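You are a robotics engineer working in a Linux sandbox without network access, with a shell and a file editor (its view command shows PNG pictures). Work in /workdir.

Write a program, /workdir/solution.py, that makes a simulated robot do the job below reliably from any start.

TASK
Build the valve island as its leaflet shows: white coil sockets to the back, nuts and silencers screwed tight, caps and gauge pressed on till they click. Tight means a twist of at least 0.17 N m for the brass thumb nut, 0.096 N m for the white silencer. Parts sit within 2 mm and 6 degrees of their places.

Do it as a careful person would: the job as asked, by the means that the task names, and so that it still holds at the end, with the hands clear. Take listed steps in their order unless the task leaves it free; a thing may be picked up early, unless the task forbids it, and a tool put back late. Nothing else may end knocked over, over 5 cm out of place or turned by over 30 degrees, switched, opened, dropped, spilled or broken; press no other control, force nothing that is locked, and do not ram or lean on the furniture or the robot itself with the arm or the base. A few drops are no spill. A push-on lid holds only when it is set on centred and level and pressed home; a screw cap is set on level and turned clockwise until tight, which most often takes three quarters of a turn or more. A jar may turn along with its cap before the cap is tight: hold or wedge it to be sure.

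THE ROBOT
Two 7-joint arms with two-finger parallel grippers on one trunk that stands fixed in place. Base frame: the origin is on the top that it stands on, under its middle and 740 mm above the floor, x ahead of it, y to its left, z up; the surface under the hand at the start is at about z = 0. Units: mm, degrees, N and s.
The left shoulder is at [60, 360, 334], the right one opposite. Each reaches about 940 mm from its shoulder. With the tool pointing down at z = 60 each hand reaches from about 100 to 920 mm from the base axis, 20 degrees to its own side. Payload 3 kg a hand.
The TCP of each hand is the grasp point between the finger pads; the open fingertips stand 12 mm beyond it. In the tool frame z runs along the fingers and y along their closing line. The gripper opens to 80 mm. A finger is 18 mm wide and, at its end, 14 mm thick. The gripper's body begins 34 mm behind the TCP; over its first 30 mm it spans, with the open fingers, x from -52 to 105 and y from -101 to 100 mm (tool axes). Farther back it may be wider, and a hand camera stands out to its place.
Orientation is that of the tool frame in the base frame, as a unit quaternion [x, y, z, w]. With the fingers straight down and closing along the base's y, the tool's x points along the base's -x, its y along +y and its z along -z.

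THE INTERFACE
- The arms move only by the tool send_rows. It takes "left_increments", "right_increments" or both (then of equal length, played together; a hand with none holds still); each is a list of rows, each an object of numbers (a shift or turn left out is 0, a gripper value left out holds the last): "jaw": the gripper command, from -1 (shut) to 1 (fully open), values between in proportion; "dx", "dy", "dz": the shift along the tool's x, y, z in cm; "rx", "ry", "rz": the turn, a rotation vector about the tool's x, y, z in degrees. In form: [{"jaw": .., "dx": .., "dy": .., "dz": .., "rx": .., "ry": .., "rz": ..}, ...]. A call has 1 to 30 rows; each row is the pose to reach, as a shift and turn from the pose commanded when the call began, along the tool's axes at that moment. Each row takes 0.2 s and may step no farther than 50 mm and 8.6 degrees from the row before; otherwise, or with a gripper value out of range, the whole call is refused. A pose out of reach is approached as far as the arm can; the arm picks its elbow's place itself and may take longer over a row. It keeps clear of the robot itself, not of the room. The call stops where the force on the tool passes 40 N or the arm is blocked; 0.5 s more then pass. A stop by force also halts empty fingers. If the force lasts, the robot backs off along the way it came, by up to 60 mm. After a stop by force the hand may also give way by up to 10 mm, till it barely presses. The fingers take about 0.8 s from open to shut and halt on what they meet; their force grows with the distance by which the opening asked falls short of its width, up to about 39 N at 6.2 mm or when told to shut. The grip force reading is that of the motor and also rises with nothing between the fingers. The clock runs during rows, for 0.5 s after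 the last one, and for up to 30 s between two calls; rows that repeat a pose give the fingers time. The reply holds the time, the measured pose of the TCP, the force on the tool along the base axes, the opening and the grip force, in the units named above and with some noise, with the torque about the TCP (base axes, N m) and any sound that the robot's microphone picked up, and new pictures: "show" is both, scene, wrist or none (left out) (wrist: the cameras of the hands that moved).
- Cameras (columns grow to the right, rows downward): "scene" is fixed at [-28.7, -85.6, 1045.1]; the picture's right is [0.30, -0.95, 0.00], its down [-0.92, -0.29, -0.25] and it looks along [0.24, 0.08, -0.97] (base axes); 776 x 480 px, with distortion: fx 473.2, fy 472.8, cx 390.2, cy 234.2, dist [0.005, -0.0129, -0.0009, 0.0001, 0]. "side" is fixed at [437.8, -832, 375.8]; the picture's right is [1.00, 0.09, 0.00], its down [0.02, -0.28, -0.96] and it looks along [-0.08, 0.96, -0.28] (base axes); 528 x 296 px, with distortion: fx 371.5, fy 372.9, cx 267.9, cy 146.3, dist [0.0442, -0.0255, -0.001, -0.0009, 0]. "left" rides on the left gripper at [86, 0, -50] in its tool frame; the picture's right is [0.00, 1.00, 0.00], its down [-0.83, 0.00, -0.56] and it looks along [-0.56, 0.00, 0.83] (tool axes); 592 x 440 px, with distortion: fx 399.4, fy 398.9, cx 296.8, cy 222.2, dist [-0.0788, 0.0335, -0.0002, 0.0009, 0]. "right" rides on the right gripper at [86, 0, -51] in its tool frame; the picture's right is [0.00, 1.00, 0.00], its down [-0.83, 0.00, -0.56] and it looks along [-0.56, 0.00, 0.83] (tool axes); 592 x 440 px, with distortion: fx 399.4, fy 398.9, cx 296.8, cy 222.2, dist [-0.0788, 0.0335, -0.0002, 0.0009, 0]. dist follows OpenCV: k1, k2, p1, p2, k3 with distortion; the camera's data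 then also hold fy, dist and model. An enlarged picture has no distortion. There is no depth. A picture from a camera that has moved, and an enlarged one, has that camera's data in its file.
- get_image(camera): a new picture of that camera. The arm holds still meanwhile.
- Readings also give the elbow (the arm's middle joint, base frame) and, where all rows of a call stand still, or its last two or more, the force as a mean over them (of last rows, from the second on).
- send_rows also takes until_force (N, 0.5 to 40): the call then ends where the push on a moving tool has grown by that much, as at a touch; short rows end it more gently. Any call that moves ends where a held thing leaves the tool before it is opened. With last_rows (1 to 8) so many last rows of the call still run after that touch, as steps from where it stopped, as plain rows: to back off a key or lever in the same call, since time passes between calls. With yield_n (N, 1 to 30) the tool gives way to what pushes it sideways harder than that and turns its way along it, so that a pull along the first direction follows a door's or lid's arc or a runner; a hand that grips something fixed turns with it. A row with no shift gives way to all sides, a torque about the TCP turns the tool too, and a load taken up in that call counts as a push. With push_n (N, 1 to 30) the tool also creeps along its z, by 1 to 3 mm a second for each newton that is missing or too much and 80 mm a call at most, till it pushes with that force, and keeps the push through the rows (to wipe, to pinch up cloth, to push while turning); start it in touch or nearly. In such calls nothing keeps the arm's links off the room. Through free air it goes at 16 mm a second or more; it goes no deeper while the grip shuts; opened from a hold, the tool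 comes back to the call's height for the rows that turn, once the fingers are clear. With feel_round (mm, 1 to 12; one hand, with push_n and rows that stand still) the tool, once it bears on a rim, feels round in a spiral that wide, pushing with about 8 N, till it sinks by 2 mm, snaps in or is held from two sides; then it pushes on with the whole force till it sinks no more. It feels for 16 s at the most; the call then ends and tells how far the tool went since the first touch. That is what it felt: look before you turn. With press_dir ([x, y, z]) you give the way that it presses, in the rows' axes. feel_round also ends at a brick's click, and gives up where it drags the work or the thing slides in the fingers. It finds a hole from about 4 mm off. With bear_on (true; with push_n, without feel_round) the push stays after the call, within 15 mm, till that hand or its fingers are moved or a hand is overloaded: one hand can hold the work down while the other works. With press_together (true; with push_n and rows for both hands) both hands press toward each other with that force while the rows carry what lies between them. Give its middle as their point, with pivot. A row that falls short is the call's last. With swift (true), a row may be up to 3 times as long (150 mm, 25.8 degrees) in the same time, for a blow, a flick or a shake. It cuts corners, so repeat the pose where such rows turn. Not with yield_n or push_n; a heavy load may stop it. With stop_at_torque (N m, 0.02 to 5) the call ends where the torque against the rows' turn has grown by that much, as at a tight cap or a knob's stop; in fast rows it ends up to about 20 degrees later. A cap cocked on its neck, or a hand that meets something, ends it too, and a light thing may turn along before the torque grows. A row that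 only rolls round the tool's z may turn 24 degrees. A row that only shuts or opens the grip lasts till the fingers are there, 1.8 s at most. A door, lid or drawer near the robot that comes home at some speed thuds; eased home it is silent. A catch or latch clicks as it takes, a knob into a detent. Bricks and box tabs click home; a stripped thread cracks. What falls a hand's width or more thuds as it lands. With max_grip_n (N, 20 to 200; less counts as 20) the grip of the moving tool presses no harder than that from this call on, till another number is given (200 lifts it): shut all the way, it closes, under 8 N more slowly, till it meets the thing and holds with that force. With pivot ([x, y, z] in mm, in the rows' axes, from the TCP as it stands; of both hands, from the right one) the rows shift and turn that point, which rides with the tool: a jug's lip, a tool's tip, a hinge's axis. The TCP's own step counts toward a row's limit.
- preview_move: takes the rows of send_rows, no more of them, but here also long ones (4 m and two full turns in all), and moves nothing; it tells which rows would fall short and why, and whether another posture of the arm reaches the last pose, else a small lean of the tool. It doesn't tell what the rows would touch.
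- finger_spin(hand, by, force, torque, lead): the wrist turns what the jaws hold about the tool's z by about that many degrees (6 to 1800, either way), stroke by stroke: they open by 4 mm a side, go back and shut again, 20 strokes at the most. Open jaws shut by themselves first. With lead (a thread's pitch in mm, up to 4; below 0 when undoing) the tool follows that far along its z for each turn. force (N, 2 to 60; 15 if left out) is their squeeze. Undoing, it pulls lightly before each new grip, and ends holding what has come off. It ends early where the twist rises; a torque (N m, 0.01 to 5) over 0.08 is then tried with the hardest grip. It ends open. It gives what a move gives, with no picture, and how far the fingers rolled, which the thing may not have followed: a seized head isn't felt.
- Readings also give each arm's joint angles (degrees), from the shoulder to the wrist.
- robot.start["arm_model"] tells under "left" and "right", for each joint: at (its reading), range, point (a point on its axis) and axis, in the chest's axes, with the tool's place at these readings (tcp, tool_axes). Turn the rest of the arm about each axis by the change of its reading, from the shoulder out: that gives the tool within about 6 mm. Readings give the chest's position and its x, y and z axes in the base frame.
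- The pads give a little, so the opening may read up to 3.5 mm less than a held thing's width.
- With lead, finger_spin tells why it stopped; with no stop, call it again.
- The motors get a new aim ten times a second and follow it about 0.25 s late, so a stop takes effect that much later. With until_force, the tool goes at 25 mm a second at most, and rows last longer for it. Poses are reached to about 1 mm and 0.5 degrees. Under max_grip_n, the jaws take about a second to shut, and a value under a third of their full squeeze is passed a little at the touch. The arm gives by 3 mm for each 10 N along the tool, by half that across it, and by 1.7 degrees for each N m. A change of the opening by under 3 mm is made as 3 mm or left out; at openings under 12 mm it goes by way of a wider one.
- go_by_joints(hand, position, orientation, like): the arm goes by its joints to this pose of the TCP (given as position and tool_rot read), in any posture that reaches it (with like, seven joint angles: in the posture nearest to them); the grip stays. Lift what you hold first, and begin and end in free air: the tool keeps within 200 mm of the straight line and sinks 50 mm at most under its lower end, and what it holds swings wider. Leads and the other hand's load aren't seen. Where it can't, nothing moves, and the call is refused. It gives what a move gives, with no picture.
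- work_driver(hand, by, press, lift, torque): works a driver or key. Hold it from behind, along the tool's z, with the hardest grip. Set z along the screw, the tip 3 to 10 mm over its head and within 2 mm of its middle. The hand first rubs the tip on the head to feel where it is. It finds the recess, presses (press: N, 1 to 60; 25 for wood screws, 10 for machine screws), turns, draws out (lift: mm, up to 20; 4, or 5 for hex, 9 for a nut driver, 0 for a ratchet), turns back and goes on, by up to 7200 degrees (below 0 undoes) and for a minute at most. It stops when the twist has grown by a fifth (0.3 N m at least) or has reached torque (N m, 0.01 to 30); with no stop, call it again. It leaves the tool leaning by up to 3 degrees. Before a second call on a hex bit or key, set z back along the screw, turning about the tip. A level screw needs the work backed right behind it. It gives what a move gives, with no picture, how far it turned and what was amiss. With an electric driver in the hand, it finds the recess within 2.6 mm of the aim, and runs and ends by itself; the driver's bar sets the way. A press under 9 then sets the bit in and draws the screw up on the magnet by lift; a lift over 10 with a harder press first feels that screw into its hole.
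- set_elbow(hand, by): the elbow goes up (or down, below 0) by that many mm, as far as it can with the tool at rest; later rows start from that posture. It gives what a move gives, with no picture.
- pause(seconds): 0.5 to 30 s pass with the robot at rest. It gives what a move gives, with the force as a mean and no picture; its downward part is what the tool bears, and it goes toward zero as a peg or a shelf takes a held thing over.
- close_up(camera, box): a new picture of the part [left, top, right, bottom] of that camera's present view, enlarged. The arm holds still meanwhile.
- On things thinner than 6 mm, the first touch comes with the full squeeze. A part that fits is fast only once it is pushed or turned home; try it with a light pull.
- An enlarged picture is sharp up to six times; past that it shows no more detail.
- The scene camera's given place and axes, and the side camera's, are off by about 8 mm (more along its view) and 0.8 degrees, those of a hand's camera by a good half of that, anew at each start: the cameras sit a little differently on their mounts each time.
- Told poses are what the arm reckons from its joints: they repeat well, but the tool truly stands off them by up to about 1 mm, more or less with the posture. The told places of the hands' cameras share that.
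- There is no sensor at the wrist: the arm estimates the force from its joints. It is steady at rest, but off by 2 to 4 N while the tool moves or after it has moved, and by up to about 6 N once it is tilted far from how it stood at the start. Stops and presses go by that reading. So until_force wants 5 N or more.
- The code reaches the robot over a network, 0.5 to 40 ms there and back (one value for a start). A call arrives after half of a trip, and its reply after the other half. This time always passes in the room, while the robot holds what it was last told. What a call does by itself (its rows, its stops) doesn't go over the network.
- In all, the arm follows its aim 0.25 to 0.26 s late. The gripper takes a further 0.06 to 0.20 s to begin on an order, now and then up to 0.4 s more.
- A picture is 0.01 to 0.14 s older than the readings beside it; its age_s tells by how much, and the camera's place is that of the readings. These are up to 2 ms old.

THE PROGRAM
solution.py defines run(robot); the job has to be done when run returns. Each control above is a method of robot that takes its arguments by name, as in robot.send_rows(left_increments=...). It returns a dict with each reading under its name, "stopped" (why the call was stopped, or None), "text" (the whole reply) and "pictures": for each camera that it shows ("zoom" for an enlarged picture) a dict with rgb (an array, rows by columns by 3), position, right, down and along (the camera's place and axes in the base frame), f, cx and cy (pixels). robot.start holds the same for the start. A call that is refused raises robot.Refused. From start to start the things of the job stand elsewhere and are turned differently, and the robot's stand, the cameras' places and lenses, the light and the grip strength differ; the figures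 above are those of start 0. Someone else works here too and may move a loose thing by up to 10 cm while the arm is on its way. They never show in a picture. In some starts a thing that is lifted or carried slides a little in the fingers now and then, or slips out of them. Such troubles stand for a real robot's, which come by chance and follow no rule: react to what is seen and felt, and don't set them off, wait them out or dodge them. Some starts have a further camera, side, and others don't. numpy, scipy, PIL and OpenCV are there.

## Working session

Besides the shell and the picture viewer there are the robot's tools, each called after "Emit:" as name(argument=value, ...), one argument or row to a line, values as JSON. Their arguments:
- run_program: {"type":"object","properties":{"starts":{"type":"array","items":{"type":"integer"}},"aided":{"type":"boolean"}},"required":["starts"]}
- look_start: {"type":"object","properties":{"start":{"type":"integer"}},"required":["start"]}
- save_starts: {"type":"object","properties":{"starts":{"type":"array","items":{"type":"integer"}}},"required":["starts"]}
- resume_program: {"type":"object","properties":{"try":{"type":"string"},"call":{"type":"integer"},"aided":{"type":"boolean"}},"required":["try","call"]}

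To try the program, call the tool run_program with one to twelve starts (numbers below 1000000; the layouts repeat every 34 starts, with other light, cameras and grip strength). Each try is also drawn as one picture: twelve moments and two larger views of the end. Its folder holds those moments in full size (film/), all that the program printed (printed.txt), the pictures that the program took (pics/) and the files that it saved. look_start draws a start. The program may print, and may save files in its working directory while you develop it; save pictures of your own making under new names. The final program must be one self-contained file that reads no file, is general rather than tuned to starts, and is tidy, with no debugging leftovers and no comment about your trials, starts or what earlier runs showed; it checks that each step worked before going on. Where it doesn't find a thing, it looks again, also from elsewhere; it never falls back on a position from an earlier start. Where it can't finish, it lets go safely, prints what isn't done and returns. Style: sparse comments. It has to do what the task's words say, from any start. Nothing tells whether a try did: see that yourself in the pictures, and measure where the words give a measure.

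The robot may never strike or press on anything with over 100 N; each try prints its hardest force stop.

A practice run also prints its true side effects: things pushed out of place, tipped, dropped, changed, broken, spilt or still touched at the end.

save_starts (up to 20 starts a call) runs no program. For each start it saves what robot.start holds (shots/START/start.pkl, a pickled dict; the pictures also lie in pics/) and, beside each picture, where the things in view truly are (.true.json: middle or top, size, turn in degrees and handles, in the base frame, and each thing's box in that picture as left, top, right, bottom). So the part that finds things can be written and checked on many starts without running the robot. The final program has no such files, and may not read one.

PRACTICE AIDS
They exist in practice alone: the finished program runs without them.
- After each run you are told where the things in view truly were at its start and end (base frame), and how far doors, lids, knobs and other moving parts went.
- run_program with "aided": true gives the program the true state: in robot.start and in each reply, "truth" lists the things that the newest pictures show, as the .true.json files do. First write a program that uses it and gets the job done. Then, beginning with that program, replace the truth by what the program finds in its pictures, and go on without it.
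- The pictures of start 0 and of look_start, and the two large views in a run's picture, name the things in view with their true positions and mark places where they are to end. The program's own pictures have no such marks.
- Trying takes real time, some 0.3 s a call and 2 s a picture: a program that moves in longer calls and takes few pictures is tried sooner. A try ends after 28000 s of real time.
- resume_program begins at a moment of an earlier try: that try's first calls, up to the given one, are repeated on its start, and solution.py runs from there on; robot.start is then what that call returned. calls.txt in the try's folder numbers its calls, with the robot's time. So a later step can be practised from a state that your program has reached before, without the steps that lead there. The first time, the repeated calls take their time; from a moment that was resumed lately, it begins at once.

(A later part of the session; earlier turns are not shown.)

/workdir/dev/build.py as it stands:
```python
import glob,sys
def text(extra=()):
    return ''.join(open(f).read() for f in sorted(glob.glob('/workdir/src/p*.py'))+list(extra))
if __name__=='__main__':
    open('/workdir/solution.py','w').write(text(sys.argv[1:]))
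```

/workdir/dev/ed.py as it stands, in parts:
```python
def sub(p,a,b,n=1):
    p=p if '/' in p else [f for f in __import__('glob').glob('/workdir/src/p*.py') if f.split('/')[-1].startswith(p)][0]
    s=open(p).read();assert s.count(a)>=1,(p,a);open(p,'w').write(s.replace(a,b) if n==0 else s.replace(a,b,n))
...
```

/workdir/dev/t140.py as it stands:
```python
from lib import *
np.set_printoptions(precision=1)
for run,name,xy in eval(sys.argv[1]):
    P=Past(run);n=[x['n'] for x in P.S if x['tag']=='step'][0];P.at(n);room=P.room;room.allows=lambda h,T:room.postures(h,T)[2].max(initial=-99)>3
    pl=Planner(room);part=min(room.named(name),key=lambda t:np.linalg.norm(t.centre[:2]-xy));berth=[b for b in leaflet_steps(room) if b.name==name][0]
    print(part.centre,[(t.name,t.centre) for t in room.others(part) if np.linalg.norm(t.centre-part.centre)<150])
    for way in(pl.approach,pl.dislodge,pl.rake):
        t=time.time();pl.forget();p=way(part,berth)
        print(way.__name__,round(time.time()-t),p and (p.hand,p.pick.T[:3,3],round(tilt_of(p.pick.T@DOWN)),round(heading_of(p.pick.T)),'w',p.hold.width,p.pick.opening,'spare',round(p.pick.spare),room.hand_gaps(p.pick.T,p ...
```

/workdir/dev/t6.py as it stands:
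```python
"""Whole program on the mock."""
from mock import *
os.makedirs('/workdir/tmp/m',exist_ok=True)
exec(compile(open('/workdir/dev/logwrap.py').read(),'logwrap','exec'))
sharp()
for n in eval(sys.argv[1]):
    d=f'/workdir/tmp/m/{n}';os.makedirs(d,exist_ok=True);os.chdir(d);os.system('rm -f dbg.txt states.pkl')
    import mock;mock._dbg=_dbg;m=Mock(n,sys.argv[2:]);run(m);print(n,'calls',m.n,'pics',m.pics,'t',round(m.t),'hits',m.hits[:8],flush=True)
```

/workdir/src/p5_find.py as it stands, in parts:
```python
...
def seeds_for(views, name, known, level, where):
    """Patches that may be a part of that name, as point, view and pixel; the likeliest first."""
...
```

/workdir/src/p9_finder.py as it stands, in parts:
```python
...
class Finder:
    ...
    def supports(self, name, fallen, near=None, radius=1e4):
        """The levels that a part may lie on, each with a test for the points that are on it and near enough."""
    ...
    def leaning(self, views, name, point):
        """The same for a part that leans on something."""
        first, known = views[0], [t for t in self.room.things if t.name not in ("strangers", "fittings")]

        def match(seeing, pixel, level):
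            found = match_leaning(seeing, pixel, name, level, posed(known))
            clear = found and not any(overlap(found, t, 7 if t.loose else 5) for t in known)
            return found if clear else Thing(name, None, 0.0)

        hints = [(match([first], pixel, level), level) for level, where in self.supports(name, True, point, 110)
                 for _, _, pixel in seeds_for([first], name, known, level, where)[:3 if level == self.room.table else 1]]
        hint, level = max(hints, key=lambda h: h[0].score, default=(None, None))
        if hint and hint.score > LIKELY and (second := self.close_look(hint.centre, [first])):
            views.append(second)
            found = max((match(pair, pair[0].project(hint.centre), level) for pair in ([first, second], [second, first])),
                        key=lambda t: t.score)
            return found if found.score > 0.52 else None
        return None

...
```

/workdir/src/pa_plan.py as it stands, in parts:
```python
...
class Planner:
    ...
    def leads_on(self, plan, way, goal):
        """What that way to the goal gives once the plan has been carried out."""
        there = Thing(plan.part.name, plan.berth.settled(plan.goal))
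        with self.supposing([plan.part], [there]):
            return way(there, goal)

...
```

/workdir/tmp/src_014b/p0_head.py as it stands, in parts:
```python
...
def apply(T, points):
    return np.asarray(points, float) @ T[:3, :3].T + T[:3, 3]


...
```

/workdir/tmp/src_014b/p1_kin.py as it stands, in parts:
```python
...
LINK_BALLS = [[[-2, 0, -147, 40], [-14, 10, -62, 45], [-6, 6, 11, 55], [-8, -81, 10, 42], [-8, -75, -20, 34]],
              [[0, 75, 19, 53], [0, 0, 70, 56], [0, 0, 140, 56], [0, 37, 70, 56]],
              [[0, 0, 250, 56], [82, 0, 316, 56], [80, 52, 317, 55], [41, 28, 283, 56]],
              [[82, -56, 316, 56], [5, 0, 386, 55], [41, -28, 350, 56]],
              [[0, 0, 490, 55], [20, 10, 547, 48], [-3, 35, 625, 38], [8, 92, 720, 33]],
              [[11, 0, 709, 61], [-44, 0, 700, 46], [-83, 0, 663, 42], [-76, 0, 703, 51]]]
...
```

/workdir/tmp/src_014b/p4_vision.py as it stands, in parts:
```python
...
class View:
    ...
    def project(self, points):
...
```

```bash
cd /workdir/dev; (timeout 500 python3 t140.py "[('014_start78','block',(161,301)),('011_start53','cap',(78,-4))]" > ../tmp/o140.txt 2>&1 &) ; timeout 500 python3 t71.py 014_start94 014_start78 2>&1 | tail -12 | cut -c1-900; sleep 20; cat ../tmp/o140.txt | cut -c1-300; awk 'length>120{print FILENAME": "FNR}' ../src/*.py
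```

```text
== 014_start94
  (clearing check 17s)
  silencer : right silencer [309. -52.] tilt 90 sl 10 w 18  eff 11.0 27.3 to manifold 1s
 cpu 48
== 014_start78
  (clearing check 16s)
  block : right block [-272. -131.] tilt 0 sl 30 w 26 ROUGH eff 34.4 43.7 to [370. 147.] 2s
  silencer : left silencer [181. 186.] tilt 90 sl 0 w 40  eff 6.3 12.7 to [344. 117.] 1s
  silencer : left silencer [350. 107.] tilt 90 sl 20 w 18  eff 9.1 22.0 to manifold 2s
 cpu 43
[161.4 301.5  16.2] [('blue valve', array([244. , 323. ,  34.7]))]
approach 0 None
dislodge 2 ('right', array([165.2, 277.8,  22.5]), 50, 110, 'w', 26, 40, 'spare', 6, (np.float64(6.191597513966065), np.float64(12.662250270085076), np.float64(7.677692352695308)), 'over', array([183.7, 227.5,  67.5]), array([183.7, 227.5, 144.8]), array([ 440. , -341.4,    2.6]), np.float64(51.5))
rake 29 None
[77.6 -4.3  6.8] [('nut', array([154.9,  26.7,   7.3])), ('coil', array([203.5,  60.8,  14. ]))]
approach 0 None
dislodge 1 None
rake 8 ('left', array([ 76.8, -52.7,  24.9]), 50, -168, 'w', 0, 80, 'spare', 50, (np.float64(1.6194137497946344), np.float64(10.0237737795275), np.float64(10.499990407708964)), 'over', array([129.3, -41.7,  69.9]), array([129.3, -41.7, 144.4]), array([126.6,   6. ,  -0.2]), np.float64(5.8))
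../src/p1_kin.py: 62
../src/p9_finder.py: 217
../src/p9_finder.py: 221
../src/p9_finder.py: 351
../src/pa_plan.py: 308
../src/pa_plan.py: 481
```

```bash
cd /workdir; python3 - <<'E'
import os,collections,re
L=collections.defaultdict(list)
for r in sorted(os.listdir('runs')):
    m=re.match(r'(\d+)_start(\d+)',r)
    if m and int(m[1])>=10:
        p=f'runs/{r}/printed.txt'
        t=open(p).read() if os.path.exists(p) else 'NOFILE'
        bad='Not done' in t or 'FAILED' in t or 'NOFILE' in t or 'Traceback' in t
        L[int(m[2])%34].append(m[1][1:]+':'+m[2]+('x' if bad else ''))
for k in range(34): print(k,*L[k],end=' | ')
E
cat dev/logwrap.py dev/exp2.py | head -120
```

```text
0 10:34 | 1 10:35 | 2 10:36 | 3 10:37x | 4 10:38x 14:72 | 5 11:39 12:39 13:39 | 6 10:40 | 7 10:41x | 8 11:42 12:42 | 9 10:43x | 10 11:44x 12:44 13:44 14:78x | 11 11:45 12:45 | 12 10:46x | 13 11:47 12:47 | 14 11:48 12:48 | 15 11:49x 14:83x | 16 10:50x | 17 10:51x | 18 14:86 | 19 11:53x | 20 | 21 11:55 12:55 | 22 11:56 12:56 | 23 11:57 12:57 13:57 | 24 11:58 12:58 | 25 14:93 | 26 14:94 | 27 10:61x | 28 14:96 | 29 14:97 | 30 14:98 | 31 14:99 | 32 14:100 | 33 14:101 | 

import pickle as _pickle, time as _time, traceback as _tb
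_LOG, _CAP = None, 4500
class _Late(BaseException): pass
def _dbg(*a):
    with open("dbg.txt", "a") as f: print(_LOG.n if _LOG else "", *[np.round(x, 2) if isinstance(x, (float, np.ndarray)) else x for x in a], file=f)
class _Log:
    def __init__(s, robot):
        s.r, s.Refused, s.start, s.n = robot, robot.Refused, robot.start, 0; s.t0 = _time.time()
        s.f = open("calls.pkl", "wb"); s.put("start", {}, robot.start, 0)
    def put(s, name, args, reply, dt):
        reply = dict(reply)
        if "pictures" in reply: reply["pictures"] = {c: {k: v for k, v in p.items() if k != "rgb"} for c, p in reply["pictures"].items()}
        _pickle.dump((name, args, reply, dt), s.f); s.f.flush()
    def __getattr__(s, name):
        def f(**k):
            t = _time.time(); s.n += 1
            if t - s.t0 > _CAP: raise _Late()
            try: r = getattr(s.r, name)(**k)
            except s.Refused as e:
                s.put(name, k, {"refused": str(e)}, _time.time() - t); raise
            s.put(name, k, r, _time.time() - t); return r
        return f
def _state(room):
    rig = room.rig
    th = lambda t: (t.name, t.T, t.score, t.fitted, [s.corners for s in t.shape.solids] if t.name == "strangers" else None)
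    return dict(n=_LOG.n, island=room.island, things=[th(t) for t in room.things], loads={h: l and (th(l[0]), l[1]) for h, l in room.loads.items()},
                cams={h: (c.fix, c.mat, c.arm.errors, c.mount, c.offset) for h, c in rig.cameras.items()})
def _spy(cls, name, before=None, after=None):
    f = getattr(cls, name, None)
    if f is None: return
    def g(s, *a, **k):
        x = before(s, *a, **k) if before else None
        r = f(s, *a, **k)
        if after: after(s, r, x, *a, **k)
        return r
    setattr(cls, name, g)
def _save(room, tag):
    with open("states.pkl", "ab") as f: _pickle.dump({**_state(room), "tag": tag}, f)
def _look(s, hand): _save(_ROOM[0], "look")
_ROOM = []
_spy(Room, "__init__", None, lambda s, r, x, rig: _ROOM.append(s))
_spy(Rig, "look", lambda s, hand: _ROOM[-1].island is not None and _save(_ROOM[-1], "look"))
_spy(Worker, "fit_part", lambda s, b: (_save(s.room, "step"), _dbg("STEP", b.name, "t", s.rig.state["time_s"])))
_spy(Worker, "move", lambda s, p: _dbg(" plan", p.hand, "at", p.part.centre.round(), "tilt", round(tilt_of(p.part.T)), "slant", round(tilt_of(p.pick.T @ DOWN)), round(tilt_of(p.place.T @ DOWN)), "w", p.hold[2], p.pick.opening, "lift", p.pick.lift, p.place.lift, "cost", p.cost, "to", p.berth.base.name if p.berth.base else (p.berth.spot.round(), p.berth.tilt, round(tilt_of(p.goal))), "INPLACE" * (p.place is p.pick), "ROUGH" * p.hold.rough, p.part.name))
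_spy(Finder, "confirm", lambda s, v, p: p.T, lambda s, r, x, v, p: _dbg("  confirm", untwist(inv(x) @ p.T)[[0, 1, 5]], p.score))
_spy(Finder, "in_hand", None, lambda s, r, _, v, p, x, hold: _dbg("  in_hand", np.r_[apply(r[0], hold[0]) - apply(x, hold[0]), untwist(r[0] @ inv(x))[3:]], r[1], "op", [s.rig.opening(h) for h in HANDS]))
def _extra(s, r, x, control, **k):
    more = {a: b for a, b in r.items() if not a.startswith(("left_", "right_", "chest")) and a not in ("text", "pictures", "time_s") and b is not None}
    more = {a: str(b)[:70] for a, b in more.items() if "joints allow" not in a and "head pan" not in a and "so far" not in a and a != "taken" and "changed by as much" not in str(b)}
    if more and control not in ("preview_move", "finger_spin"): _dbg("   >", control, more)
_spy(Rig, "call", None, _extra)
_spy(Finder, "drift", None, lambda s, r, x, v, b, *a: _dbg("  drift", untwist(inv(b.T) @ r @ b.T)[[0, 1, 2, 5]]))
_spy(Finder, "askew", None, lambda s, r, x, v, p, e: _dbg("  askew", untwist(inv(p.T) @ r.T), r.score))
_spy(Planner, "clearing_move", lambda s, st: _time.process_time(), lambda s, r, x, st: (r or _time.process_time() - x > 5) and _dbg(" CLEAR", r and r.part.name, round(_time.process_time() - x)))
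_spy(Finder, "changes", None, lambda s, r, x: _dbg("  changes", *[p.round() for p in r]))
_spy(Finder, "inspect", None, lambda s, r, x, n, p, f: _dbg("  inspect", p.round(), r and r.score))
_spy(Worker, "peck", None, lambda s, r, x, *a: _dbg("  peck", r))
_spy(Finder, "search", lambda s, *a, **k: _dbg(" search", *a), lambda s, r, x, *a, **k: _dbg(" found", *((r.centre.round(), round(tilt_of(r.T)), r.score) if r else [None])))
_spy(Worker, "verify", None, lambda s, r, x, *a: _dbg("  verify", *(r if isinstance(r, tuple) else [r])))
_spy(Worker, "lower", None, lambda s, r, x, *a, **k: s.rig.state["stopped"] and _dbg("  stop", r))
_spy(Trouble, "__init__", lambda s, *a: _dbg("  TROUBLE", *a))
_run = run
def run(robot):
    global _LOG
    t, c = _time.time(), _time.process_time()
    _LOG = _Log(robot)
    try: _run(_LOG)
    except _Late: print("WALL CAP")
    except Exception: print(_tb.format_exc()[-900:])
    print("wall", round(_time.time() - t), "cpu", round(_time.process_time() - c))
def _mech(s, r, x, control, **k):
    if control == "finger_spin" or "push_n" in k or k.get("until_force", 0) > 10:
        h = k.get("hand") or min(HANDS, key=lambda h: s.tool(h)[2, 3])
        _dbg("   #", control, k.get("until_force", ""), (inv(_ROOM[-1].island) @ s.tool(h))[:3, 3], "op", s.opening(h), r.get("fingers rolled", ""), r.get("strokes", ""), (r["stopped"] or "")[:60] if control == "finger_spin" or "push_n" in k else "", r.get("heard", ""))
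_spy(Rig, "call", None, _mech)
_spy(Room, "allows", None, lambda s, r, x, h, T: r or _dbg("  denied", h, T[:3, 3].round(), round(tilt_of(T @ DOWN))))
_spy(Room, "hop", None, lambda s, r, x, h, T, q: r or _dbg("  declined", h, T[:3, 3].round(), q.round(), s.arm_gaps(h, q, s.rig.opening(h), s.rig.joints(other(h)))[1].round()))

_fit, _bad = Worker.fit_part, []
def _fit_part(s, b):
    names = {x.name for x in _bad}
    under = any(np.linalg.norm((x.T - b.T)[:2, 3]) < 15 for x in _bad if x.name != "bar")
    if under or (b.name in ("bar", "nut") and names - {"nut"}): _bad.append(b); return True
    if not _fit(s, b): _bad.append(b); print("FAILED", b.name)
    return True
Worker.fit_part = _fit_part
```

```bash
cd /workdir; for x in p1_kin:62 p9_finder:217 p9_finder:221 p9_finder:351 pa_plan:308 pa_plan:481; do sed -n "${x#*:}p" src/${x%:*}.py; done; sed -n 56,66p src/p1_kin.py
```

```text
        balls = np.vstack([np.vstack(LINK_BALLS) + (*self.shoulder, 0), np.c_[apply(self.tool, hand[:, :3]), hand[:, 3]]])
                 for _, _, pixel in seeds_for([first], name, known, level, where)[:3 if level == self.room.table else 1]]
            found = max((match(pair, pair[0].project(hint.centre), level) for pair in ([first, second], [second, first])),
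        leans = itertools.product((-12, -6, 0, 6, 12), (-14, -7, 0, 7, 14), yaws, np.linspace(2, entry, 1 + int(entry / 7)))
        merit = np.minimum(free, 70) - np.linalg.norm((spots - (400, room.island[1, 3] / 2, 0)) * (2, 1, 0), axis=1) / 12
                if (then := self.leads_on(plan, self.foresee, steps)) and not (later and later.effort < then.effort + 6):
        links = self.links(-np.array(model["at"], float)[None])[0]
        self.axes = np.array([T[:3, :3] @ a for T, a in zip(links, self.axes)])
        self.points = np.array([apply(T, p) for T, p in zip(links, self.points)])
        self.tool = links[6] @ self.tool
        self.shoulder, self.wrist = self.points[1], self.points[5]
        hand = np.vstack([HAND_BALLS, FINGER_BALLS, FINGER_BALLS * (1, -1, 1, 1)])
        balls = np.vstack([np.vstack(LINK_BALLS) + (*self.shoulder, 0), np.c_[apply(self.tool, hand[:, :3]), hand[:, 3]]])
        self.link_of = np.repeat(range(7), [*map(len, LINK_BALLS), len(hand)])
        self.centres, self.radii, self.foot = balls[:, :3], balls[:, 3], FOOT_BALLS + (*self.shoulder, 0)
        self.spread = np.outer(np.r_[np.zeros(len(balls) - 4), 0.5, 0.5, -0.5, -0.5], self.tool[:3, 1])
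```

```bash
cd /workdir/dev; cat > e2.py <<'E'
from ed import *
sub('p1','''        balls = np.vstack([np.vstack(LINK_BALLS) + (*self.shoulder, 0), np.c_[apply(self.tool, hand[:, :3]), hand[:, 3]]])
''','''        hand[:, :3] = apply(self.tool, hand[:, :3])
        balls = np.vstack([np.vstack(LINK_BALLS) + (*self.shoulder, 0), hand])
''')
sub('p9','''        hints = [(match([first], pixel, level), level) for level, where in self.supports(name, True, point, 110)
                 for _, _, pixel in seeds_for([first], name, known, level, where)[:3 if level == self.room.table else 1]]
''','''        hints = []
        for level, where in self.supports(name, True, point, 110):
            seeds = seeds_for([first], name, known, level, where)[:3 if level == self.room.table else 1]
            hints += [(match([first], pixel, level), level) for _, _, pixel in seeds]
''')
sub('p9','''            found = max((match(pair, pair[0].project(hint.centre), level) for pair in ([first, second], [second, first])),
                        key=lambda t: t.score)
''','''            pairs = [first, second], [second, first]
            found = max((match(pair, pair[0].project(hint.centre), level) for pair in pairs), key=lambda t: t.score)
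''')
sub('p9','''        leans = itertools.product((-12, -6, 0, 6, 12), (-14, -7, 0, 7, 14), yaws, np.linspace(2, entry, 1 + int(entry / 7)))
''','''        heights = np.linspace(2, entry, 1 + int(entry / 7))
        leans = itertools.product((-12, -6, 0, 6, 12), (-14, -7, 0, 7, 14), yaws, heights)
''')
sub('pa','''        merit = np.minimum(free, 70) - np.linalg.norm((spots - (400, room.island[1, 3] / 2, 0)) * (2, 1, 0), axis=1) / 12
        out = []
''','''        remote = np.linalg.norm((spots - (400, room.island[1, 3] / 2, 0)) * (2, 1, 0), axis=1)
        merit, out = np.minimum(free, 70) - remote / 12, []
''')
sub('pa','''                if (then := self.leads_on(plan, self.foresee, steps)) and not (later and later.effort < then.effort + 6):
''','''                then = self.leads_on(plan, self.foresee, steps)
                if then and not (later and later.effort < then.effort + 6):
''')
E
python3 e2.py; grep -n "^HAND_BALLS\|^FINGER_BALLS" -A2 ../src/p1_kin.py; awk 'length>120{print FILENAME": "FNR}' ../src/*.py
```

```text
39:HAND_BALLS = ([[0, 0, -142, 41]] + ball_row((0, -70, -108), (0, 70, -108), 24, 2)
40-              + ball_row((0, -67, -86), (0, 67, -86), 26, 4) + ball_row((0, -82, -48), (0, 82, -48), 18, 5)
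41-              + [[100, -10, -58, 2], [100, 10, -58, 2], [-16, 0, -62, 38]])
42:FINGER_BALLS = np.array([[0, 8, 2, 11], [0, 12, -22, 12]], float)
43-# The camera mast and its head, in the base frame.
44-MAST_BALLS = np.array(ball_row((0, 0, 105), (-162, 0, 800), 20, 22) + [[-175, 0, 890, 110]], float)
```

```bash
cd /workdir/dev; timeout 400 python3 t6.py "[3]" 2>&1 | tail -3 | cut -c1-400; cd ..; python3 dev/build.py dev/logwrap.py dev/exp2.py; rm -rf tmp/src_015; cp -r src tmp/src_015; cp solution.py tmp/solution_015.py; python3 -c "import ast;ast.parse(open('solution.py').read())"
```

```text
wall 133 cpu 133
3 calls 546 pics 87 t 842 hits [(248, 'rows', 'bar', 0), (251, 'rows', 'manifold', 0), (404, 'rows', 'coil', 0), (405, 'rows', 'coil', 0), (424, 'rows', 'coil', 0), (425, 'rows', 'coil', 0), (444, 'rows', 'coil', 0), (445, 'rows', 'coil', 0)]
```

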